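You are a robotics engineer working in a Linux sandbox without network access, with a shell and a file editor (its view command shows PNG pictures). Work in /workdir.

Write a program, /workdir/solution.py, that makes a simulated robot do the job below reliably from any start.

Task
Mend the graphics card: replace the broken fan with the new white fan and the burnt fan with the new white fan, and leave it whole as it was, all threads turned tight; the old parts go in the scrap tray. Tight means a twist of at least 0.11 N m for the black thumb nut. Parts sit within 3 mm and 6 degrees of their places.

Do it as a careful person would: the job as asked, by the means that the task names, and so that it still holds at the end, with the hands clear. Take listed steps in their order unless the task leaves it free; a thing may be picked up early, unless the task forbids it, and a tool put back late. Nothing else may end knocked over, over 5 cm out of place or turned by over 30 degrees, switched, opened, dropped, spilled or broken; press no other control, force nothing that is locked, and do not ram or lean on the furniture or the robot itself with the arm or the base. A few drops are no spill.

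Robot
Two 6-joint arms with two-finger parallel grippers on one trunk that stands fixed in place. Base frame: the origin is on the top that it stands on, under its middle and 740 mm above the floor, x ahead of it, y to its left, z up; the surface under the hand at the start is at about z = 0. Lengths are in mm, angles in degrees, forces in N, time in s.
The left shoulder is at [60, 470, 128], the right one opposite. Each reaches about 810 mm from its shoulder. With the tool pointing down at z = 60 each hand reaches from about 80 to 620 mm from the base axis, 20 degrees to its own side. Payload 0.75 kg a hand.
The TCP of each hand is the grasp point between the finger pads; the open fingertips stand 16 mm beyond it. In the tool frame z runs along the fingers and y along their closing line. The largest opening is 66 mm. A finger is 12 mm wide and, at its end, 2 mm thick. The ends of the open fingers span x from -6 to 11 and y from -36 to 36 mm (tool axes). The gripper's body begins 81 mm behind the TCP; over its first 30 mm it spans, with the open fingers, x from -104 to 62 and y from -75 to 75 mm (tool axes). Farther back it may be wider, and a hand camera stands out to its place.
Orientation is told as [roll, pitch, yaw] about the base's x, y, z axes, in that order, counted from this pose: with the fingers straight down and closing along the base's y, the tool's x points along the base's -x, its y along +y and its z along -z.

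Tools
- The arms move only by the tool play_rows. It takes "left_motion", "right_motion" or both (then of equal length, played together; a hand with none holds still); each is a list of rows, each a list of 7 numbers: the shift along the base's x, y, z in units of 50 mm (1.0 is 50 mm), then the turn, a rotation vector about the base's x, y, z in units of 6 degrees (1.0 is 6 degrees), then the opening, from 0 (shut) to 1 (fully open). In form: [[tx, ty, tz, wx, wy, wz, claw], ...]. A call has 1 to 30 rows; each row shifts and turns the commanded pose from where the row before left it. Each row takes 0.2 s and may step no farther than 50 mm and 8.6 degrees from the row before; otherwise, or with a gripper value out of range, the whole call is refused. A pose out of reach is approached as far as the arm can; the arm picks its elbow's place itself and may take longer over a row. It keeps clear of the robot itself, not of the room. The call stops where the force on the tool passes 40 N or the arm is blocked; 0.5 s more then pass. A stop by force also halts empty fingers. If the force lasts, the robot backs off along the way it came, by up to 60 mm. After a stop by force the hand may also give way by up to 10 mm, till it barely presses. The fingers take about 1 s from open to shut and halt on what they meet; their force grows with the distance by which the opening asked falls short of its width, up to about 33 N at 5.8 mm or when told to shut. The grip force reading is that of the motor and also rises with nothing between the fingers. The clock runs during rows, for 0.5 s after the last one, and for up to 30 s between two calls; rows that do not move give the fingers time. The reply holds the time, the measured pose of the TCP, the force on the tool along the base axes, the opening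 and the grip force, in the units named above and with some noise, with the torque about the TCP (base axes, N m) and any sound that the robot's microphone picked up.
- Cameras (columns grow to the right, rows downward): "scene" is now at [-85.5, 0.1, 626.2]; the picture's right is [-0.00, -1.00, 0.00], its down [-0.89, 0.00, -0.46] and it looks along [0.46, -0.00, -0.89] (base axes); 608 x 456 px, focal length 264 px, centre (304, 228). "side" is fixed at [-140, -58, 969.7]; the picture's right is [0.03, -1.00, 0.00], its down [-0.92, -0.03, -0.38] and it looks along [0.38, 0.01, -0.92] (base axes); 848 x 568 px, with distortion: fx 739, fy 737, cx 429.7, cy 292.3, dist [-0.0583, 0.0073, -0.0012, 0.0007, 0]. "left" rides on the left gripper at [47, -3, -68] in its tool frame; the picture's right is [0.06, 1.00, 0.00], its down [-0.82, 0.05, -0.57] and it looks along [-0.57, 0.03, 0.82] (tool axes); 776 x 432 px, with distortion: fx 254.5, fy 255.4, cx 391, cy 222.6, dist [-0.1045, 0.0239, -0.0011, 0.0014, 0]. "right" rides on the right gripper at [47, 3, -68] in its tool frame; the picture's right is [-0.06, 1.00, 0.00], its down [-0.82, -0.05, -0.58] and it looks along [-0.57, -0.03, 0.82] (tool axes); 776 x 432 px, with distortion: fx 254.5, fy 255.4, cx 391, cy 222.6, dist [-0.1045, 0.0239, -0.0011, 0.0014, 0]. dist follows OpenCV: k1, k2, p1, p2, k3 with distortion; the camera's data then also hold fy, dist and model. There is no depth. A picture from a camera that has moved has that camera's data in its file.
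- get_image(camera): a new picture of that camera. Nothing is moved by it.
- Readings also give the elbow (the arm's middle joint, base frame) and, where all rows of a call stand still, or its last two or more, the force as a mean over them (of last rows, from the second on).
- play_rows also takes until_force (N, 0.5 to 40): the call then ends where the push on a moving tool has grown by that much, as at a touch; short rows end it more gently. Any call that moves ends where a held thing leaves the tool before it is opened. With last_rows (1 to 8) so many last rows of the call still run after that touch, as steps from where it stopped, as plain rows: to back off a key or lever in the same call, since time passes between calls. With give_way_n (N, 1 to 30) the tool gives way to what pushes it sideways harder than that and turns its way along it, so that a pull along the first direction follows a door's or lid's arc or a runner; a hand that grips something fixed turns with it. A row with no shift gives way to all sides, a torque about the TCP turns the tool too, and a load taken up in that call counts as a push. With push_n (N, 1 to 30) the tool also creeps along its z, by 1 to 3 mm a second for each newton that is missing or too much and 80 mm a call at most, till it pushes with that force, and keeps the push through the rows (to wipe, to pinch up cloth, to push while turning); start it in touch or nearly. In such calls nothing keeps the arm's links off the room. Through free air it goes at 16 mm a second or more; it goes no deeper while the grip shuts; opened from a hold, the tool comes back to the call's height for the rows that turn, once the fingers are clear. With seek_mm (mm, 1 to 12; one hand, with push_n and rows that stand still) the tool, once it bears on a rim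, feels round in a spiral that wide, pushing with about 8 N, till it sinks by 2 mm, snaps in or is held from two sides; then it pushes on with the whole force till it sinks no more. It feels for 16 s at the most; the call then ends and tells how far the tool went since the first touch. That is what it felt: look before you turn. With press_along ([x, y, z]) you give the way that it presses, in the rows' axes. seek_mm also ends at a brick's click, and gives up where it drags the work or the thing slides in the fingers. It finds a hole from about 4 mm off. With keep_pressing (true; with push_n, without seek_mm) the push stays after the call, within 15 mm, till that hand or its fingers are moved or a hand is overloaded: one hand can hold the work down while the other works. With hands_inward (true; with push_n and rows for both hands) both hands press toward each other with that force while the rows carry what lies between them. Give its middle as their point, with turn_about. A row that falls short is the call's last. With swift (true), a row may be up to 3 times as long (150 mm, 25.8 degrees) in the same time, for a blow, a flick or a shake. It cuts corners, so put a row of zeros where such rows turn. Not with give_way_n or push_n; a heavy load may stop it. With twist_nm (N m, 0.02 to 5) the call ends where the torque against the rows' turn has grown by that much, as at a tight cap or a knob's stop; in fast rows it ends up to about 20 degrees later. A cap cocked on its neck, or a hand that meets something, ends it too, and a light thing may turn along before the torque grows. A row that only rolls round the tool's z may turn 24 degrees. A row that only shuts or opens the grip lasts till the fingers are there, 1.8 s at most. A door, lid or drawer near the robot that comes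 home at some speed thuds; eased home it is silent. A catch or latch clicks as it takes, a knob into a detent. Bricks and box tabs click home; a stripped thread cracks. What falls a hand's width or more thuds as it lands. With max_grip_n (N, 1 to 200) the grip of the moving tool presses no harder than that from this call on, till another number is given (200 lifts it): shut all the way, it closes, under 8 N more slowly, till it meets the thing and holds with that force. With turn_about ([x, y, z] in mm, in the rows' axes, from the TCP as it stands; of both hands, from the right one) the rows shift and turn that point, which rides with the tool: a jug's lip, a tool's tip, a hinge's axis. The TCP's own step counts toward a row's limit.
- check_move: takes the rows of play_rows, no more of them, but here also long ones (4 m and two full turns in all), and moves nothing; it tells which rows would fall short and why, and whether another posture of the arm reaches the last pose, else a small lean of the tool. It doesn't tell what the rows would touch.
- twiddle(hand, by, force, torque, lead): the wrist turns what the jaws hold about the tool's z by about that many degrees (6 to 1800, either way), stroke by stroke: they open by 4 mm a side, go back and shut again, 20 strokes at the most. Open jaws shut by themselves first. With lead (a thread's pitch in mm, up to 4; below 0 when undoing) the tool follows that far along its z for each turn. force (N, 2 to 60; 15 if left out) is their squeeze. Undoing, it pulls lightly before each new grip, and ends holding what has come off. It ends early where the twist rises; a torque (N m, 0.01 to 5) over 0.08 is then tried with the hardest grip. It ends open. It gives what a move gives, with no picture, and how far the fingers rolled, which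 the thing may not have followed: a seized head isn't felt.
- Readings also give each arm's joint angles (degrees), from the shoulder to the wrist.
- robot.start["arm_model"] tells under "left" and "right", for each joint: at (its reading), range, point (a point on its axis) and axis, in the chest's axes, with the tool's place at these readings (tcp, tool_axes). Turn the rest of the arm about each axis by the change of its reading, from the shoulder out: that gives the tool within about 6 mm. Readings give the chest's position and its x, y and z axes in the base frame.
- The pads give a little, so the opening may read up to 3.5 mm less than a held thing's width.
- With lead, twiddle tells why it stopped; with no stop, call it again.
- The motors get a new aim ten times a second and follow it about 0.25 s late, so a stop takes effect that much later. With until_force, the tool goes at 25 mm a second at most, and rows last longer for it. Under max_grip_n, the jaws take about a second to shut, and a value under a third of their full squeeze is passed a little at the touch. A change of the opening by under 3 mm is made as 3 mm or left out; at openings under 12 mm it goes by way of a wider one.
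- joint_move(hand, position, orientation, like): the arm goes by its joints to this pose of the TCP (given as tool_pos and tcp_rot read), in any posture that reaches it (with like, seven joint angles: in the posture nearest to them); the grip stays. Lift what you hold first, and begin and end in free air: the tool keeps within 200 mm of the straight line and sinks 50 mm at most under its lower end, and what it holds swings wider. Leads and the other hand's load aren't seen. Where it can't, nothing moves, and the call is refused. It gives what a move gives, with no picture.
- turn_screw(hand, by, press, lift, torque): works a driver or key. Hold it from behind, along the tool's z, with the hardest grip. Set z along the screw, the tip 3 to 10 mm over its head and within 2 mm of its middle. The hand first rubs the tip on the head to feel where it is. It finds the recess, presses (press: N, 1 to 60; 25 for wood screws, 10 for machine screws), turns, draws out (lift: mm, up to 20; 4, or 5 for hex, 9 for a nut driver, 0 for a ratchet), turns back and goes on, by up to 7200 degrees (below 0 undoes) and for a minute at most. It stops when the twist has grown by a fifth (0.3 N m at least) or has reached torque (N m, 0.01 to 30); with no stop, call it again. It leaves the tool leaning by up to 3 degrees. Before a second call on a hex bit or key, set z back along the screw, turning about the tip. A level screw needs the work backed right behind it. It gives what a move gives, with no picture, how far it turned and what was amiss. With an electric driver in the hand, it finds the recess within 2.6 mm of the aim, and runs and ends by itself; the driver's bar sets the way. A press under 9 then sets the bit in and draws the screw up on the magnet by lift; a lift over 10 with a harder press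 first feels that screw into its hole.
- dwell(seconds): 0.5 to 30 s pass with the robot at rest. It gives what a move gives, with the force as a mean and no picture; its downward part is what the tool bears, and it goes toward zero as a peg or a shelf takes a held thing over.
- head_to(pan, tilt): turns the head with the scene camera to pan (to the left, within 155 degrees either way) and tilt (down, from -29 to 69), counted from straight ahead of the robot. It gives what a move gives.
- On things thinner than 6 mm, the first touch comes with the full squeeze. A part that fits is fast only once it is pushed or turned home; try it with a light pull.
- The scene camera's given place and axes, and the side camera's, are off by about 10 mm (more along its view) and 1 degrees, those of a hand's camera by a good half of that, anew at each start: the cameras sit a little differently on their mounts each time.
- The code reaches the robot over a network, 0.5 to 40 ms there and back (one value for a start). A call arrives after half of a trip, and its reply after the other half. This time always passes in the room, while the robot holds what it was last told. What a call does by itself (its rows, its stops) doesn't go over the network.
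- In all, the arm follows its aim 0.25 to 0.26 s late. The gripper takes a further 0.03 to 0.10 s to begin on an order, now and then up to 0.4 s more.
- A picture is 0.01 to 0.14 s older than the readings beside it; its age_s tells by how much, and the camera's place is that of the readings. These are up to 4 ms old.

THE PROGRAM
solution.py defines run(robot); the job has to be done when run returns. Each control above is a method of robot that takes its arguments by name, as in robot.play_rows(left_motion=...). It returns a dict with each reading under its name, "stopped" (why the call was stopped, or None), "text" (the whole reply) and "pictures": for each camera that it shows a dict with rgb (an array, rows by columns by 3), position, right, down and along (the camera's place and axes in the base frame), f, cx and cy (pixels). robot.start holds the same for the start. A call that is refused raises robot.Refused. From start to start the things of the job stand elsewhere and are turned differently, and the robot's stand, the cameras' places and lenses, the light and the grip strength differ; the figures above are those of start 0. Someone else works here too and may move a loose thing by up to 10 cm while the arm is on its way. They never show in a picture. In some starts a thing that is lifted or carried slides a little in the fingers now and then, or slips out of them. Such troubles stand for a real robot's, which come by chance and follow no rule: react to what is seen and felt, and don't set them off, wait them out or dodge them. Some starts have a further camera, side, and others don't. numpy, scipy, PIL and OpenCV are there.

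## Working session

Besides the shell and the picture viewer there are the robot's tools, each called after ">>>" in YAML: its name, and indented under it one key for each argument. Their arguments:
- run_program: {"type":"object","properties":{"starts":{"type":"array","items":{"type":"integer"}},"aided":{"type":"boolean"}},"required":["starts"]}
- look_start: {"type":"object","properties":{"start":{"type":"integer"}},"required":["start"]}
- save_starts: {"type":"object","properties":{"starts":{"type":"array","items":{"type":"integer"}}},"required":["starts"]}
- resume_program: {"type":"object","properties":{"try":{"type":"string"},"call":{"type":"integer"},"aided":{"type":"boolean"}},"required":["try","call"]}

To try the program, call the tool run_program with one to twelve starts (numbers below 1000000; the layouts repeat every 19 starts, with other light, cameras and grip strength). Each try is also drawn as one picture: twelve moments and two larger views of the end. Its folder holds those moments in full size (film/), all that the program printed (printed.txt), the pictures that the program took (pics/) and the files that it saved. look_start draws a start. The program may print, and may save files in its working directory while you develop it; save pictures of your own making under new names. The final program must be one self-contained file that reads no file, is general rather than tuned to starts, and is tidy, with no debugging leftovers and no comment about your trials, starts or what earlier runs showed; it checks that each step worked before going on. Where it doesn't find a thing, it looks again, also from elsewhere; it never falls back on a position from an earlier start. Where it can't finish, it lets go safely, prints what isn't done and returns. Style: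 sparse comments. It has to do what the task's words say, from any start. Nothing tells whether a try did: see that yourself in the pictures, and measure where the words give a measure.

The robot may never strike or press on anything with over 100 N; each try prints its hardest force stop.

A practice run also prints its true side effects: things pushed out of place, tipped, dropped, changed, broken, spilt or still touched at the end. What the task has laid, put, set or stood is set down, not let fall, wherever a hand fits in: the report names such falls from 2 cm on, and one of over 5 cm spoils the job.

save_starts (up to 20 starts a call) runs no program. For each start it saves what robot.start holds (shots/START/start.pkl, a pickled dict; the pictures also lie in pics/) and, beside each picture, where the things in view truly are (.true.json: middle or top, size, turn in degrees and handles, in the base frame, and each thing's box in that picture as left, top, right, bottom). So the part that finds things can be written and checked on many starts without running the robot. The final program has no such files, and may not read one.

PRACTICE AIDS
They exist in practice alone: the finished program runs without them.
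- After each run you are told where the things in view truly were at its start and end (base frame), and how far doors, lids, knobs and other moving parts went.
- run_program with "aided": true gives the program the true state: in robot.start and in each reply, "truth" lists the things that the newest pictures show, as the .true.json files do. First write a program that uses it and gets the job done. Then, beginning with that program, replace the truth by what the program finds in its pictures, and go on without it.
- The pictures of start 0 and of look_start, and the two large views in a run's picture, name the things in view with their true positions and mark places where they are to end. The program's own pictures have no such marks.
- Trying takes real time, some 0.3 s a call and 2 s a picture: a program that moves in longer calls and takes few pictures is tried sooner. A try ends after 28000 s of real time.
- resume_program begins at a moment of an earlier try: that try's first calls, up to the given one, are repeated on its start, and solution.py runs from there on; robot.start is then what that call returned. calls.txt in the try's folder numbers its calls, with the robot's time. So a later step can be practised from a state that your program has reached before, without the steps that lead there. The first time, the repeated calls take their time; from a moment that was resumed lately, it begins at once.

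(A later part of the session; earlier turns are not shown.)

```bash
cd /workdir && cat src/d_arm.py
```

```text
# ---------------------------------------------------------------- the arms

def finger_edges(width):
    E = np.vstack([line([8.54, 2.16, 14], [15.74, 18, -22], [1, 0, .5], 1.6),
                   line([6.5, .04, 15.12], [.5, -.06, 14.9], [0, -.2, 1], .75),
                   line([-2.23, .15, 13], [-23.28, 6.02, -45], [-1, 0, 0], 2)])
    E[:, 1] += width / 2
    return np.vstack([E, E * np.tile([1, -1, 1], 3)])


def camera_mount(view, given, width):
    """The hand camera's true pose in the tool's frame, from the fingers in its picture."""
    E, light = finger_edges(width), view.rgb.max(2)
    soft = cv2.GaussianBlur(np.clip(light, 40, 100), (0, 0), 2)
    across = view.normals(inv(given), E)[1]
    shifts = np.array(list(itertools.product(range(-12, 13), range(-12, 13), range(-20, 21, 2))))
    uv = view.project(apply(inv(given), E[:, :3]) - shifts[:, None])
    best = shifts[(sample(soft, uv + 3 * across) - sample(soft, uv - 3 * across)).mean(1).argmax()]
    x, _, _, share = fit(view, lambda x: inv(given @ twist(x)), lambda *_: [(-light, E)],
                         np.diag([6, 6, 10, .75, .75, .75]) ** 2, (6, 3, 2, 2), np.r_[best, 0, 0, 0])
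    return given @ twist(x), share


def about_pads(x):
    return flat(0, 0, 10) @ twist(x) @ flat(0, 0, -10)


def polyline(points):
    return np.vstack([np.linspace(a, b, 8) for a, b in zip(points, points[1:])])


def round_trunk(A, B):
    """Corners that keep the way between two poses off the trunk."""
    gaps = np.hypot(*np.linspace(A[:2, 3], B[:2, 3]).T)
    if gaps.min() > min(170, gaps[0], gaps[-1]) - 5:
        return []
    x = np.clip(max(A[0, 3], B[0, 3]), 140, 170)
    return [flat(x - P[0, 3], 0) @ P for P in (A, B) if P[0, 3] < x - 10]


class Chain:
    """An arm's kinematics."""

    def __init__(self, start, hand):
        model, chest = start['arm_model'][hand], np.array(start['chest position'])
        self.zero = np.array(model['at'])[JOINTS]
        self.points = np.array(model['point'])[JOINTS] + chest
        self.axes = np.array(model['axis'])[JOINTS]
        self.axes /= np.linalg.norm(self.axes, axis=1)[:, None]
        self.tool = pose(Rotation.from_matrix(np.array(model['tool_axes']).T).as_matrix(), model['tcp'] + chest)

    def links(self, q):
        turns = [pose(R, p - R @ p) for p, R in zip(self.points, rot(self.axes * (q - self.zero)[:, None]))]
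        return np.array(list(itertools.accumulate(turns, np.matmul)))

    def fk(self, q):
        return self.links(q)[-1] @ self.tool

    def jacobian(self, q, ahead=0.):
        links = self.links(q)
        axes = np.einsum('nij,nj->ni', links[:, :3, :3], self.axes)
        points = np.einsum('nij,nj->ni', links[:, :3, :3], self.points) + links[:, :3, 3]
        point = apply(links[-1] @ self.tool, [0, 0, ahead])
        return np.vstack([np.radians(np.cross(axes, point - points)).T, axes.T])

    def ik(self, T, q):
        for _ in range(60):
            step = np.linalg.solve(self.jacobian(q), diff(T, self.fk(q)))
            q = q + step / max(1, abs(step).max() / 12)
            if abs(step).max() < 1e-3:
                return q
        raise Trouble('a pose is out of reach')


class Arm:
    """Moves one arm in true poses.

    The joints' offsets from their readings are estimated from the pictures, together with the pose of the
    thing looked at. Their sag and friction are learned as the arm moves, and the aim leads them by that much.
    """
    FRICTION = np.array([.36, .68, .35, .06, .06, .4])
    SCATTER = np.array([.1, .12, .18, .08, .08, .15])

    def __init__(self, robot, hand):
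        self.robot, self.hand = robot, hand
        self.chain = Chain(robot.start, hand)
        self.shoulder = self.chain.points[1]
        self.rest = down([300, np.sign(self.shoulder[1]) * 440, 240])
        self.read(robot.start)
        self.command, self.aim, self.opening, self.usual = self.reading, self.q, 1., self.joints
        self.drag = np.c_[np.zeros(6), self.FRICTION]
        self.drag_P = np.array([np.diag(s) ** 2 for s in zip([.15, .4, .3, .1, .1, .15], [.1, .2, .1, 0, 0, .12])])
        self.offsets, self.card_offsets, self.q_seen = np.zeros(6), np.zeros(6), self.q
        self.P = np.diag([1, 1.5, 1.5, 2.5, 2.5, 3] + [0] * 6) ** 2
        self.subject = self.held = self.hold = self.view = None
        self.in_step, self.busy = False, False
        self.given_mount = self.mount = inv(self.reading) @ View(robot.start['pictures'][hand]).T
        self.clockwise = -np.sign(self.chain.jacobian(self.q)[5, 5])

    def read(self, reply):
        self.position, self.angles = reply[self.hand + '_tool_pos'], reply[self.hand + '_tcp_rot']
        self.joints = reply[self.hand + '_joint angles']
        self.reading = pose(Rotation.from_euler('xyz', self.angles, degrees=True).as_matrix() @ DOWN, self.position)
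        self.q = self.chain.ik(self.reading, np.array(self.joints)[JOINTS])
        self.width = reply[self.hand + '_grip_width']
        self.torque = -np.dot(reply[self.hand + '_moment'], self.reading[:3, 2])
        self.borne = reply[self.hand + '_ft_force'][2]
        self.r = reply  #dev

    def at(self):
        return self.chain.fk(self.q + self.offsets)

    # Reach

    def stretch(self, T):
        return np.linalg.norm(apply(T, [0, 0, -HAND]) - self.shoulder)

    def outward(self, T):
        way = (T[:3, 3] - self.shoulder) * [1, 1, 0]
        return way / np.linalg.norm(way)

    def bearing(self, T):
        return np.degrees(np.arctan2(*self.outward(T)[1::-1]))

    def handy_yaw(self, T, period):
        """Of the frame's like turns, the one that twists the wrist least."""
        twisted = heading(T) - self.bearing(T)
        return wrap(twisted, period) - twisted

    def cramp(self, T):
        """How much too near the gripper's body comes to the arm's own foot or to the trunk, or the forearm to the trunk."""
        x, y, _ = apply(inv(T), [[*self.shoulder[:2], T[2, 3] + 95], [0, 0, T[2, 3] + 95]]).T
        forearm = np.hypot(*np.linspace(self.shoulder, apply(T, [0, 0, -HAND]))[:, :2].T).min()
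        return max(0, 95 - forearm, *[100, 40] - np.hypot(np.maximum(abs(x + 21) - 83, 0), np.maximum(abs(y) - 75, 0)))

    def strain(self, T):
        """The cramp, and how much too far the elbow is folded or too nearly the wrist is straight."""
        if self.stretch(T) > REACH:
            return 3 * self.cramp(T)
        q = self.chain.ik(T, np.array(self.usual)[JOINTS])
        return 3 * self.cramp(T) + 8 * max(0, q[2] - 150, 30 - q[4])

    def within_reach(self, T):
        axis = np.cross(self.outward(T), [0, 0, 1])
        leaned = (pose(rot(axis * angle) @ T[:3, :3], T[:3, 3]) for angle in range(60))
        return next((L for L in leaned if self.stretch(L) <= REACH + 4), T)

    # Commands

    def sync(self):
        """Makes the commanded pose known again, as it is not at first, after a stop or after falling short."""
        self.command, self.aim, self.in_step = self.reading, self.q, False
        with contextlib.suppress(self.robot.Refused):
            self.read(self.robot.joint_move(hand=self.hand, position=self.position, orientation=self.angles, like=self.joints))
            self.in_step = True
        self.drag_P[:, 0, 0] += .15 ** 2

    def unwind(self):
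        """Goes back to the usual posture from one with the wrist flipped over."""
        self.move(self.within_reach(up(self.at(), 220 - self.at()[2, 3])))
        rest = self.rest[:3, 3].tolist()
        self.read(self.robot.joint_move(hand=self.hand, position=rest, orientation=[0, 0, 0], like=self.usual))
        self.sync()

    def play(self, aims, opening=None):
        self.opening = self.opening if opening is None else opening
        rows, start, here = [], self.q, self.at()
        for aim in aims:
            step = diff(self.chain.fk(aim), self.command)
            most = 8.2 if (aim - self.aim)[:5].any() else 23.6
            n = int(max(np.linalg.norm(step[:3]) / 48, np.linalg.norm(step[3:]) / most)) + 1
            rows += [(step / n / [50, 50, 50, 6, 6, 6]).tolist() + [float(self.opening)]] * n
            self.command, self.aim = self.chain.fk(aim), aim
        stopped = None
        while rows and not stopped:
            reply = self.robot.play_rows(**{self.hand + '_motion': rows[:30]})
            self.read(reply)
            rows, stopped = rows[30:], reply['stopped']
            dev_reply(self, reply)  #dev
        self.drag_P[:, 0, 0] += (.006 * abs(self.q - start)[:5].max()) ** 2
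        if stopped:
            self.command, self.aim, self.in_step = self.reading, self.q, False
        if self.held and self.width < self.held.width - 5:
            lost, self.held = self.held, None
            lost.lose((self.at() if stopped else here) @ self.hold)
            self.subject = None
            raise Trouble(f'the {lost.name} slipped out of the fingers')
        if stopped:
            raise Trouble(stopped)

    def lead(self, q, way=0):
        lever = self.chain.jacobian(q)[2]
        sag, loaded = lever * [0, .11, .14, 0, 0, 0], (lever + 7.8) * [0, -.068, 0, 0, 0, 0]
        return sag + self.drag[:, 0] + way * (self.drag[:, 1] + loaded)

    def learn(self, way, freed=False):
        miss = self.aim - self.q - self.lead(self.q, way)
        if not self.in_step or abs(miss).max() > 2:
            return
        for j in np.flatnonzero((abs(way) > .99) | WRIST & freed):
            h, P = np.array([1, way[j]]), self.drag_P[j]
            P[0, 0] += (.3 * self.SCATTER[j]) ** 2
            gain = P @ h / (h @ P @ h + self.SCATTER[j] ** 2)
            self.drag[j] += gain * miss[j]
            P -= np.outer(gain, h @ P)

    def grip(self, opening):
        self.play([self.aim], opening)

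    def relax(self):
        self.play([self.q + self.lead(self.q)])

    def roll(self, by):
        self.play(np.linspace(self.aim, self.aim + [0, 0, 0, 0, 0, by * self.clockwise], int(abs(by) / 23.5) + 2)[1:])

    def roll_to(self, angle):
        self.roll(angle - self.aim[5] * self.clockwise)

    def move(self, *goals, step=35., opening=None):
        """Straight lines through free air; the last joint takes its own way so that it stays in range."""
        q, aims, arm = self.q + self.offsets, [], np.array([1, 1, 1, 1, 1, 0])
        for goal in goals:
            end = self.chain.ik(goal, q)
            end[5] = np.clip(wrap(end[5]), -172, 172)
            start, spin = self.chain.fk(q * arm), np.array([q[5], end[5]])
            d = diff(self.chain.fk(end * arm), start)
            turn = d[3:] + [0, 0, self.clockwise * (spin[0] - spin[1])]
            n = int(max(np.linalg.norm(d[:3]) / step, np.linalg.norm(turn) / 7.5)) + 1
            for s in np.arange(1, n + 1) / n:
                p = self.chain.ik(pose(rot(d[3:] * s) @ start[:3, :3], start[:3, 3] + d[:3] * s), q * arm)
                p[5] += spin @ [1 - s, s]
                way, q = np.clip((p - q) / .05, -1, 1), p
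                aims.append(q - self.offsets + self.lead(q - self.offsets, way))
        self.play(aims + aims[-1:], opening)
        if (abs(self.aim - self.q)[:5] > [2, 3, 3, 1, 1]).any():
            dev('   FELL SHORT', self.aim - self.q)  #dev
            self.sync()
        else:
            self.learn(way)

    def swing(self, T, opening=None):
        """For turning the hand from down to level and back, where the forearm rolls a long way."""
        here = self.at()
        d = diff(T, here)
        self.move(*[pose(rot(d[3:] * s) @ here[:3, :3], here[:3, 3] + d[:3] * s) for s in np.arange(1, 15) / 14], opening=opening)

    def beside_middle(self):
        side = np.sign(self.shoulder[1])
        return down([MEETING[0], side * 200, MEETING[2]], -90 * side)

    def travel(self, T, opening=None):
        if slant(self.at()) > 55:
            self.move(self.at() @ flat(0, 0, -35), step=12)
            self.swing(self.beside_middle())
        here, goals = self.at(), [T]
        if apart(here, T) > 25 or np.linalg.norm(diff(here, T)[3:]) > 20:
            start, end = (up(P, max(0, TRAVEL_Z - P[2, 3])) for P in (here, T))
            corners = start, *round_trunk(start, end), end
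            goals = [P for P in corners if not np.allclose(P, here) and not np.allclose(P, T)] + goals
        self.move(*map(self.within_reach, goals), opening=opening)

    # Fine moves

    def nudge(self, dq, rows=2, shake=False):
        """A small step of the joints; a shake of the last one frees the wrist, which then needs no lead."""
        sticky = ~(WRIST & shake)
        way = np.sign(dq) * (abs(dq) > [.01, .01, .01, .02, .02, .15]) * sticky
        half = self.drag[:, 1] / 2
        resting = np.clip(self.aim - self.q - self.lead(self.q), -half, half) * (way == 0) * sticky
        aims = self.q + self.lead(self.q + dq, way) + resting + np.outer(np.linspace(0, 1, rows) if rows > 2 else (1, 1), dq)
        aims[0, 5] += 1.5 * shake
        self.play(aims)
        return way

    def settle(self, T, side=.6, height=1., tilt=1., yaw=.5):
        """Brings the fingertips to the pose, leaving as many of the sticky joints alone as it can."""
        weights, tips, drag = np.array([20, 20, 1 / height, 1 / tilt, 1 / tilt, 10]), flat(0, 0, TIP), self.drag.copy()
        for attempt in range(12):
            miss, J = diff(T @ tips, self.at() @ tips), self.chain.jacobian(self.q + self.offsets, TIP)
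            if attempt and miss[2] < -1.5 and self.borne > 20:
                self.drag = drag
                raise Trouble('something is in the way of the hand')
            for large in ([], [1], [0], [2], [0, 1], [1, 2], [0, 2], [0, 1, 2]):
                used, dq = large + [3, 4, 5], np.zeros(6)
                dq[used] = np.linalg.lstsq(weights[:, None] * J[:, used], weights * miss, rcond=None)[0]
                left = miss - J @ dq
                if max(abs(left[2]) / height, np.hypot(*left[3:5]) / tilt) < 1 + (attempt / 7) ** 2 and np.hypot(*left[:2]) < .1:
                    break
            if not large and np.hypot(*miss[:2]) < side and abs(miss[5]) < yaw:
                break
            if abs(dq).max() > 4:
                self.move(T, step=15)
            else:
                q0 = self.q  #dev
                self.learn(self.nudge(dq, shake=True), freed=True)
                if VERBOSE: dev('      nudge', miss, dq, self.q - q0 - dq)  #dev
        dev('   settle', attempt, -diff(T @ tips, self.at() @ tips))  #dev
        miss = diff(T @ tips, self.at() @ tips)
        if np.linalg.norm(miss[:3]) > 4 or abs(miss[5]) > yaw + 3:
            raise Trouble('the hand does not get to its place')

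    def plumb(self, q):
        """Joint step that lowers the fingertips straight by 1 mm, with the shoulder and the wrist alone."""
        dq, used = np.zeros(6), [1, 3, 4, 5]
        dq[used] = np.linalg.solve(self.chain.jacobian(q, TIP)[np.ix_([0, 1, 2, 5], used)], [0, 0, -1, 0])
        return dq

    def above(self, T, by):
        """The pose from which sinking by that much leads to T."""
        q = self.chain.ik(T, self.q)
        return self.chain.fk(q - by * self.plumb(q - by / 2 * self.plumb(q)))

    def sink(self, by):
        """Returns the share of the way that the hand went."""
        q, before = self.q + self.offsets, apply(self.at(), [0, 0, TIP])[2]
        self.nudge(by * self.plumb(q + by / 2 * self.plumb(q)), 2 + int(abs(by) / 3))
        return (before - apply(self.at(), [0, 0, TIP])[2]) / by

    def give(self):
        """The way down that one degree of the shoulder makes: a measure for light pushes."""
        return 1 / abs(self.plumb(self.q)[1])

    def touch_down(self, limit, share=.65):
        floor = self.at()[2, 3] - limit
        while self.sink(self.give()) > share:
            if self.at()[2, 3] < floor:
                raise Trouble('nothing bears the part')

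    def steer(self, T, shake=0.):
        """The shoulder's aim creeps down, to a light push at most, while the wrist keeps the fingertips over T.

        Returns whether something bears the hand.
        """
        J, tips = self.chain.jacobian(self.q + self.offsets, TIP), flat(0, 0, TIP)
        miss, way = diff(T @ tips, self.at() @ tips)[[0, 1, 5]], np.zeros(6)
        way[1] = -np.sign(J[2, 1])

        def push():
            return (self.aim - self.q - self.lead(self.q, way))[1] * way[1]

        aim = self.aim + way * (np.clip(push() + .25, 0, .9) - push())
        dq = np.r_[0, 0, 0, .7 * np.linalg.solve(J[[0, 1, 5], 3:], miss)]
        sticky = np.sign(dq) * (abs(dq) > [0, 0, 0, .04, .04, .2]) * (not shake)
        aim = np.where(WRIST & ((sticky != 0) | bool(shake)), self.q + dq + self.lead(self.q, sticky), aim)
        self.play(aim + np.outer([shake, -shake, 0] if shake else [0, 0], np.arange(6) == 5))
        if VERBOSE: dev('      steer', miss, round(push(), 2), self.r[self.hand + '_ft_force'])  #dev
        return push() > .65

    def lift(self, by):
        goal = self.at()[2, 3] + by
        for _ in range(5):
            if self.at()[2, 3] < goal - 3:
                self.sink(self.at()[2, 3] - goal)
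        return self.at()[2, 3] > goal - by / 2

    # Holding

    def grasp(self, thing, grip):
        """Shuts the fingers on a thing; grip is the pose meant for the tool in the thing's frame."""
        self.grip(0)
        self.subject = None
        if abs(self.width + 1.5 - thing.width) > 2.5:
            raise Trouble(f'the fingers did not close on the {thing.name}')
        self.held, self.hold = thing, twist(diff(inv(self.at()) @ thing.T @ grip) * [1, 0, 1, 0, 1, 0]) @ inv(grip)
        thing.seated, thing.handled, thing.failed_grips = False, True, []

    def release(self, room):
        self.relax()
        thing, self.held, self.subject = self.held, None, None
        thing.T = self.at() @ self.hold
        self.grip(min(1, (thing.width + room) / 66))

    def carried(self):
        return self.at() @ self.hold

    # Seeing

    def snap(self):
        picture = self.robot.get_image(camera=self.hand)['pictures'][self.hand]
        dev_picture(self, picture)  #dev
        return View(picture)

    def picture(self, with_load=False):
        view, to_camera = self.snap(), inv(self.mount)
        rim = polyline(np.array([[-30, 8, -62], [-1.5, 0, 15], [8.4, 0, 15.2], [8.4, 1.8, 15.2], [18.5, 24, -36],
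                                 [22, 45, -45], [20, 70, -60]]) + [0, self.width / 2, 0])
        for side in (1, -1):
            uv = view.project(apply(to_camera, rim * [1, side, 1]))
            far = uv[-1, 0] + side * 600
            view.hide(np.vstack([uv, [far, uv[-1, 1]], [far, 900], [uv[0, 0], 900]]))
        if self.held and not with_load:
            loop = polyline(np.array([[1, 1, 0], [1, -1, 0], [-1, -1, 0], [-1, 1, 0], [1, 1, 0]]))
            for z in (0, .5, 1):
                view.hide(view.project(apply(to_camera @ self.hold, (loop + [0, 0, z]) * self.held.size)))
        return view

    def calibrate(self):
        self.mount, share = camera_mount(self.snap(), self.given_mount, self.width)
        dev('   mount', self.hand, diff(inv(self.given_mount) @ self.mount), share)  #dev
        return share > .6

    def seen(self, T):
        return inv(self.at() @ self.mount) @ T

    def refine(self, thing, T, start):
        """Fits the thing and the joints' offsets to the picture; returns merit, pose, offsets and covariance."""
        way = abs(self.q - self.q_seen)[:5].max()
        drift = np.r_[np.array([.06, .06, .06, .15, .15]) + .01 * way, .05 + .001 * way, .1, .1, 0, 0, 0, .02]
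        x, P = np.r_[np.zeros(6), diff(inv(thing.T) @ T)], self.P + np.diag(drift ** 2)
        propped = thing.fallen and (slant(T) > 1 or T[2, 3] > 1)
        tracked = thing is self.subject and np.hypot(*x[6:8]) < 8 and abs(x[11]) < 5
        if tracked:
            T = thing.T
        else:
            T, spread = (T, thing.fallen_spread) if propped else (level(T), thing.spread)
            x, P = np.zeros(12), linalg.block_diag(P[:6, :6], np.diag(spread) ** 2)
            if not thing.fallen:
                x[8] = (T - thing.T)[2, 3]
                T = up(T, -x[8])
        x[6:8] += start

        def place(x):
            return inv(self.chain.fk(self.q + self.offsets + x[:6]) @ self.mount) @ T @ twist(x[6:])

        x, P, count, share = fit(self.view, place, thing.edges, P, thing.reaches, x)
        doubt = np.trace(np.linalg.inv(np.linalg.inv(P)[6:, 6:])[:2, :2]) ** .5
        FITS.append((count, round(float(share), 2), round(float(doubt), 1)))  #dev
        sound = count >= thing.least * (1 - .3 * tracked) and share > thing.least_share - .15 * tracked and doubt < 2.5
        merit = count * share ** 3 * sound * thing.trust(self.view, place(x)) * (1 - .1 * propped)
        return merit, T @ twist(x[6:]), self.offsets + x[:6], P

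    def locate(self, thing, places, span, limit, allowed):
        attitudes, least = (thing.attitudes, .65) if len(places) > 1 else ([np.eye(4)], .45)
        found = [(score, T @ D) for T in places for score, D in
                 match(self.view, self.seen(T), thing.near, span, thing.turns(limit), thing.step, thing.in_sight)]
        found = sorted((item for item in found if item[0] > least and allowed(item[1])), key=lambda item: -item[0])
        fits = [self.refine(thing, T @ attitude, start)
                for _, T in found[:2 + min(len(places), 12)] for start in thing.starts for attitude in attitudes]
        fits = [result for result in fits if result[0] and allowed(result[1])]
        dev_look(self, thing, found, fits)  #dev
        return [(*result, thing.overturned) for result in fits]

    def look(self, thing, span=40, allowed=lambda T: True, may_lie=None):
        """Finds a thing near its last known place, lying anyhow if it fell; corrects its pose and the joints' offsets."""
        self.view, faces, limit = self.picture(), [thing.overturned], thing.turn_limit
        rounds = [[thing.T], [up(thing.T, z) for z in thing.heights]]
        if thing.fallen and thing is not self.subject:
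            rounds, span, limit = thing.landings(), span + 30, 90
            faces = sorted(may_lie or thing.faces, key=lambda face: face == thing.overturned)
        for places in filter(None, rounds):
            fits = []
            for thing.overturned in faces:
                fits += self.locate(thing, places, span, limit, allowed)
            if fits:
                _, thing.T, self.offsets, self.P, thing.overturned = max(fits, key=lambda result: result[0])
                self.subject, self.q_seen = thing, self.q
                return True
        return False

    def height_above(self, thing):
        """The tool's height in a thing's frame, by the camera alone."""
        X, P = self.seen(thing.T), np.diag([3, 3, 6, 1, 1, 1]) ** 2
        x = fit(self.picture(), lambda x: X @ twist(x), thing.edges, P, thing.reaches, np.zeros(6))[0]
        return inv(self.mount @ X @ twist(x))[2, 3]

    def inspect(self):
        """Measures how the held thing sits in the fingers, where it may have slid or swung."""
        thing, view = self.held, self.picture(with_load=True)

        def fit_from(hold, start):
            x, _, count, share = fit(view, lambda x: inv(self.mount) @ about_pads(x) @ hold, thing.edges,
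                                     np.diag(thing.play) ** 2, thing.reaches_held, np.array(start, float))
            FITS.append((count * share - np.linalg.norm(x), count, round(share, 2), x))  #dev
            return (count * share - np.linalg.norm(x)) * (count >= thing.least_held and share > .6), about_pads(x) @ hold

        for swings in ([0], [-12, 12, -24, 24, -36, 36]):
            fits = [fit_from(about_pads([0, 0, 0, 0, swing, 0]) @ self.hold, [dx, 0, dz, 0, 0, 0])
                    for swing in swings for dx in (0, -3, 3) for dz in (0, 4)]
            merit, hold = max(fits, key=lambda result: result[0])
            dev('   inspect', thing.name, swings, *max(FITS, key=lambda f: f[0])[1:]); FITS.clear()  #dev
            if merit > 0:
                self.hold = hold
                return
```

```bash
cd /workdir && cat src/a_geom.py src/c_things.py
```

```text
"""Mends the graphics card: nuts and shroud off, two fans swapped, shroud and nuts on again.

Lengths are in mm and angles in degrees. A thing's frame lies in the middle of its underside.
"""
import contextlib
import functools
import itertools

import cv2
import numpy as np
from scipy import linalg, ndimage
from scipy.spatial.transform import Rotation

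DOWN = np.diag([-1., 1., -1.])
JOINTS = [0, 1, 3, 4, 5, 6]
WRIST = np.arange(6) > 2
TIP = 15.
HAND = 200.
REACH = 582.
TRAVEL_Z = 115.
MEETING = (200, 0, 250)
BENCH = np.mgrid[-120:420:4., -560:560:4.]
RED = np.float32([1, -.5, -.5])
SEATS = (-58, 0, 58)
STUDS = (-99, 99)
SEAT_Z, SHROUD_Z, NUT_Z, THREAD_Z = 48., 54., 63., 68.4


class Trouble(Exception):
    """A step did not work out."""


# ---------------------------------------------------------------- geometry

def rot(vector):
    return Rotation.from_rotvec(np.radians(vector)).as_matrix()


def pose(R, p):
    T = np.eye(4)
    T[:3, :3], T[:3, 3] = R, p
    return T


def inv(T):
    return pose(T[:3, :3].T, -T[:3, :3].T @ T[:3, 3])


def apply(T, points):
    return np.asarray(points, float) @ T[:3, :3].T + T[:3, 3]


def twist(x):
    return pose(rot(x[3:]), x[:3])


def flat(x, y, z=0., yaw=0.):
    return twist([x, y, z, 0, 0, yaw])


def up(T, by):
    return flat(0, 0, by) @ T


def down(p, yaw=0., pitch=0.):
    return pose(rot([0, 0, yaw]) @ rot([0, pitch, 0]) @ DOWN, p)


def diff(A, B=np.eye(4)):
    turn = Rotation.from_matrix(A[:3, :3] @ B[:3, :3].T).as_rotvec()
    return np.r_[A[:3, 3] - B[:3, 3], np.degrees(turn)]


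def heading(T):
    return np.degrees(np.arctan2(-T[0, 1], T[1, 1]))


def slant(T):
    return np.degrees(np.arccos(min(1., abs(T[2, 2]))))


def level(T):
    return flat(*T[:3, 3], heading(T))


def apart(A, B):
    return np.hypot(*(A - B)[:2, 3])


def wrap(angle, period=360.):
    return (angle + period / 2) % period - period / 2


def spiral(k, gap):
    return flat(*rot([0, 0, 137 * k])[0] * gap * np.sqrt(k))


def box(x, y, half_x, half_y):
    """Signed distance from a rectangle."""
    return np.maximum(abs(x) - half_x, abs(y) - half_y)


# ---------------------------------------------------------------- the things

def band(distance, inner, outer):
    """Template: 1 inside a shape and -1 in a band round it."""
    return 1. * (distance < 0) - ((distance > inner) & (distance < outer))


def screw_edges(view, fans):
    E = np.vstack([ring([x, y, 12], 1.9, 1, 10) for x in (-20.5, 20.5) for y in (-20.5, 20.5)])
    return view.rgb.mean(2), np.vstack([moved(T, E) for T in fans])


def screw_template(x, y):
    return 1. * (np.hypot(abs(x) - 20.5, abs(y) - 20.5) < 1.2)


class Thing:
    """near and far: patterns for a hand's camera and the head's, as (height, radius, evidence, template).

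    home is a part's pose in the card's frame, and like_turn the angle between its possible grips.
    """
    period, like_turn, step, turn_step, turn_limit = 180, 180, 2., 2, 25
    spread, fallen_spread = (20, 20, 1.5, .3, .3, 10), (20, 20, 20, 10, 10, 10)
    starts, reaches = [(0, 0)], (12, 8, 5, 3, 2)
    least, least_share, likeness, in_sight = 50, .7, .55, .25
    play, reaches_held, least_held = (3, .5, 3, .7, 5, .7), (10, 6, 3, 2), 40
    faces, attitudes, heights = (False, True), [np.eye(4)], []
    pad, room, shifts, scrap, fell_from = 3, 14, [0], False, 0

    def __init__(self, name, home=None, seated=True):
        self.name, self.home, self.seated = name, home, seated and home is not None
        self.T, self.fallen, self.overturned, self.handled, self.failed_grips = None, False, False, False, []

    @property
    def far(self):
        return self.near

    def trust(self, view, X):
        return .2 if self.overturned else 1

    def turns(self, limit):
        n = int(min(limit, self.period / 2) / self.turn_step)
        return np.arange(-n, n + 1) * self.turn_step

    def grip(self, yaw, pitch=0, shift=0, rise=0):
        """The tool's pose in the thing's frame when it holds the thing."""
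        return flat(0, 0, 0, yaw) @ down([shift, 0, self.grip_z + rise + abs(pitch) / 25], 0, pitch) @ flat(-self.pad, 0, -TIP)

    def lose(self, T):
        self.T, self.seated, self.fallen, self.fell_from = flat(*T[:2, 3], 0, heading(T)), False, True, T[2, 3]

    def landings(self):
        """Rounds of guesses at a fallen thing's height and tilt: flat, then propped up; or aloft in the other hand."""
        if slant(self.T) > 60:
            return [[self.T @ flat(0, 0, z) for z in (-12, 0, 12)]]
        tilts = [rot(angle * axis) for angle in (14, 28) for axis in ring(0, 1, n=8)[:, :3]]
        return [[pose(R, [*self.T[:2, 3], z]) @ flat(0, 0, 0, heading(self.T)) for R in turns for z in heights]
                for turns, heights in (([np.eye(3)], range(0, 76, 12)), (tilts, (4, 14, 54, 66)))]


class Shroud(Thing):
    size, width, grip_z = (108, 29, 9), 58, 1.8
    shifts, attitudes = [0, -30, 30, -60, 60, -90, 90], [twist([0, 0, 0, lean, 0, 0]) for lean in (0, -20, 20)]
    near = (9, 125, lambda rgb, step: redness(rgb),
            lambda x, y: band(np.maximum(box(x, y, 107, 28), 23 - np.hypot(np.minimum(abs(x), abs(abs(x) - 58)), y)), 3, 12))

    def edges(self, view, X):
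        z = 2.5 if self.overturned else 9
        E = np.vstack([line([s * 108, a, z], [s * 108, a + 13, z], [s, 0, 0]) for s in (-1, 1) for a in (-25, 12)]
                      + [ring([x, 0, z], 22, -1) for x in SEATS])
        sides = silhouette(X, 108, 29, 9, 4)
        return [(view.rgb @ RED, np.vstack([sides[sides[:, 7] != 0], E[facing(X, E) < 3]]))]

    def trust(self, view, X):
        """Overturned, it shows the shaded insides of its walls as grooves."""
        grooved = False
        for side in (-1, 1):
            rgb, seen = view.read(X, np.array([[-90, -85, -32, -26, 26, 32, 85, 90]]).T, side * np.arange(17, 31), 9)
            red = (rgb @ RED)[seen.all(1)].sum(0)
            banks = np.minimum(np.maximum.accumulate(red), np.maximum.accumulate(red[::-1])[::-1])
            grooved |= (banks - red).max() > .06 * red.max()
        return 1 if grooved == self.overturned else .2


class Fan(Thing):
    """Seen by the four screws in its top or, when overturned, by its outline and struts."""
    size, width, grip_z, shifts = (25, 25, 12), 50, 3.5, [0, -14, 14]
    period, like_turn, turn_limit, in_sight = 90, 90, 45, .6
    spread = (20, 20, 4, 1.5, 1.5, 10)
    reaches_held, least_held = (8, 5, 3, 2), 18
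    least = property(lambda self: 40 if self.overturned else 24)
    least_share = property(lambda self: .8 if self.overturned else .7)
    likeness = property(lambda self: .4 if self.scrap else .6)
    step = property(lambda self: 1.5 if self.overturned else .7)
    turn_step = property(lambda self: 6 if self.overturned else 3)
    reaches = property(lambda self: (8, 6, 4, 3, 2, 2) if self.overturned else (4, 3, 2, 2))

    @property
    def near(self):
        if not self.overturned:
            return 12, 32, dotness, screw_template
        return (12, 46, lambda rgb, step: -brightness(rgb),
                lambda x, y: band(box(x, y, 24, 24), 4, 9) * (np.hypot(x, y) > 22) - (not self.scrap) * (np.hypot(x, y) < 19))

    @property
    def far(self):
        if not self.scrap:
            return 12, 30, lambda rgb, step: np.log(rgb.min(-1) + 15) / 1.5, lambda x, y: band(np.hypot(x, y) - 13, 9, 14)
        return 8, 46, lambda rgb, step: -brightness(rgb), lambda x, y: band(np.hypot(x, y) - 27, 10, 18) * (np.hypot(x, y) > 12)

    def edges(self, view, X):
        if not self.overturned:
            return [screw_edges(view, [np.eye(4)])]
        strut = np.vstack([line([2.5, s * 1.5, 12], [17.5, s * 1.5, 12], [0, s, 0], 2.5) for s in (-1, 1)])
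        struts = [moved(flat(0, 0, 0, angle), strut) for angle in range(0, 360, 90) if not self.scrap]
        return [(-40 * brightness(view.rgb), np.vstack([silhouette(X, *self.size, 2), *struts]))]


def around(view, X, radii, z):
    a = np.radians(np.arange(0, 360, 5.))
    r = np.array(radii, float)[:, None]
    return (a,) + view.read(X, r * np.cos(a), r * np.sin(a), z)


def printed(view, X):
    """Whether the place lies on white paper, such as the leaflet with its pictures of parts."""
    blue = blueness(view.rgb)
    bench = np.median(view.rgb[blue > np.median(blue)].min(-1))
    return (around(view, X, [50, 70, 90], 0)[1].min(-1) > 2 * bench).mean() > .35


def hub_colour(view, X):
    return np.median(around(view, X, [7.5], 11.5)[1][0], 0)


def blade_phase(view, X):
    """Direction of one of the seven blades, in the fan's frame."""
    a, rgb, _ = around(view, X, [13, 15, 17, 19], 7)
    light = np.clip(rgb.mean(-1) / np.percentile(rgb.mean(-1), 50), 0, 1).mean(0)
    return np.degrees(np.angle((light * np.exp(7j * a)).sum())) / 7


class Nut(Thing):
    """A knurled head on a narrower neck. Half overturned, it lies on its side with the head toward x."""
    size, width, faces, leans = (9, 9, 18), 18, (0, .5, 1), (33, -42)
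    period, step, room, turned = 0, 1., 13, 0
    reaches, least, likeness = (5, 3, 2, 2), 18, .85
    play, reaches_held, least_held = (2, .3, 2, .3, .5, .3), (8, 5, 3, 2), 8
    near = (13, 22, lambda rgb, step: -brightness(rgb), lambda x, y: band(np.hypot(x, y) - 8, 6, 12))
    lying = property(lambda self: self.overturned == .5)
    least_share = property(lambda self: .66 if self.fallen else .6)
    like_turn = property(lambda self: 90 if self.lying else 15)
    pad = property(lambda self: 3 if self.overturned else 0)
    grip_z = property(lambda self: 3.5 if self.overturned else 6.5)
    spread = property(lambda self: (20, 20, 2, .05, .05, 20 if self.lying else .05))
    fallen_spread = property(lambda self: (20, 20, 8, *self.spread[3:]))
    attitudes = property(lambda self: [flat(0, 0, 0, yaw) for yaw in range(0, 360, 30 if self.lying else 360)])

    @property
    def starts(self):
        return [(0, 0), *ring(0, 4.5, n=6)[:, :2], *ring(0, 9, n=12)[:, :2]][:7 if self.lying else None]

    def landings(self):
        return [[flat(*self.T[:2, 3], z) for z in (0, 66)]]

    def edges(self, view, X):
        """Those points of its rims and flanks past which the camera has a free view."""
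        body = twist([0, 0, 9, 0, 180 * self.overturned, 0]) @ flat(0, 0, -9)
        eye, E = inv(X @ body)[:3, 3], []
        for radius, low, high in ((7, 0, 6), (8.8, 6, 18)):
            E += [ring([0, 0, z], radius) + np.eye(9)[8] * sign for z, sign in ((low, -1), (high, 1))]
            aside = np.arccos(radius / max(radius, np.hypot(*eye[:2])))
            E += [moved(flat(0, 0, 0, np.degrees(np.arctan2(eye[1], eye[0]) + angle)),
                        line([radius, 0, low], [radius, 0, high], [1, 0, 0], 1.5)) for angle in (-aside, aside)]
        E = np.vstack(E)
        beside = E[:, :3] + .12 * E[:, 6:]
        rays = (beside - eye) / np.linalg.norm(beside - eye, axis=1)[:, None]
        x, y, z = (beside + np.arange(-20, 20, .4)[:, None, None] * rays).T
        hidden = ((np.hypot(x, y) < np.where(z < 6, 7, 8.8)) & (abs(z - 9) < 9)).any(1)
        return [(view.blackness, moved(body, E[~hidden]))]

    def trust(self, view, X):
        """How black it is just inside its outline, against just outside."""
        uv, across, _ = view.normals(X, self.edges(view, X)[0][1])
        contrast = sample(view.blackness, (uv - 1.2 * across)[None]) - sample(view.blackness, (uv + 1.2 * across)[None])
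        return max(.01, np.clip(contrast, -30, 30).mean()) ** 2 / len(uv)


class Tray(Thing):
    size = (85, 55, 28)
    reaches = (24, 12, 8, 5, 3, 2)
    near = (14, 122, lambda rgb, step: redness(rgb), lambda x, y: band(box(x, y, 82, 52), 8, 20))

    def edges(self, view, X):
        return [(100 * redness(view.rgb), silhouette(X, *self.size, 8))]


class Card(Thing):
    """The card in its clamp, seen by its shroud or, when that is off, by the fans in their seats."""
    size = (145, 60, 81)
    spread, heights = (20, 20, .1, .03, .03, 10), (-9, -6, -3, 3, 6, 9)

    def __init__(self):
        super().__init__('graphics card')
        self.shroud = Shroud('shroud', flat(0, 0, SHROUD_Z))
        self.nuts = [Nut('thumb nut', flat(x, 0, NUT_Z)) for x in STUDS]
        self.fans = [Fan('fan', flat(x, 0, SEAT_Z)) for x in SEATS]

    parts = property(lambda self: [self.shroud, *self.nuts, *self.fans])
    seats = property(lambda self: [fan.home for fan in self.fans if fan.seated])
    covered = property(lambda self: self.shroud.seated)
    step = property(lambda self: 2. if self.covered else .8)
    turn_step = property(lambda self: 2 if self.covered else 1)
    reaches = property(lambda self: (16, 10, 6, 3, 2) if self.covered else (4, 3, 2, 2))
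    least = property(lambda self: 40 if self.covered else 30)
    likeness = property(lambda self: .55 if self.covered else .8)

    @property
    def near(self):
        if self.covered:
            return (NUT_Z,) + Shroud.near[1:]
        return SEAT_Z + 12, 86, dotness, lambda x, y: sum(screw_template(x - seat[0, 3], y) for seat in self.seats)

    @property
    def far(self):
        if self.covered:
            return self.near
        return (SEAT_Z, 140, lambda rgb, step: ramp(-blueness(rgb), -.1, -.02) - redness(rgb),
                lambda x, y: band(box(x, y, 105, 26), 16, 30))

    def edges(self, view, X):
        if self.covered:
            return [(channel, moved(self.shroud.home, E)) for channel, E in self.shroud.edges(view, X @ self.shroud.home)]
        side = line([-2.4, 5, 60], [2.4, 5, 60], [0, 1, 0], 1.2)
        E = np.vstack([moved(flat(x, 0, 0, a), side) for x in STUDS for a in range(0, 360, 60)])
        brass = view.rgb @ np.float32([.5, .5, -1])
        return [screw_edges(view, self.seats), (brass, E[facing(X, E) < 0])]
```

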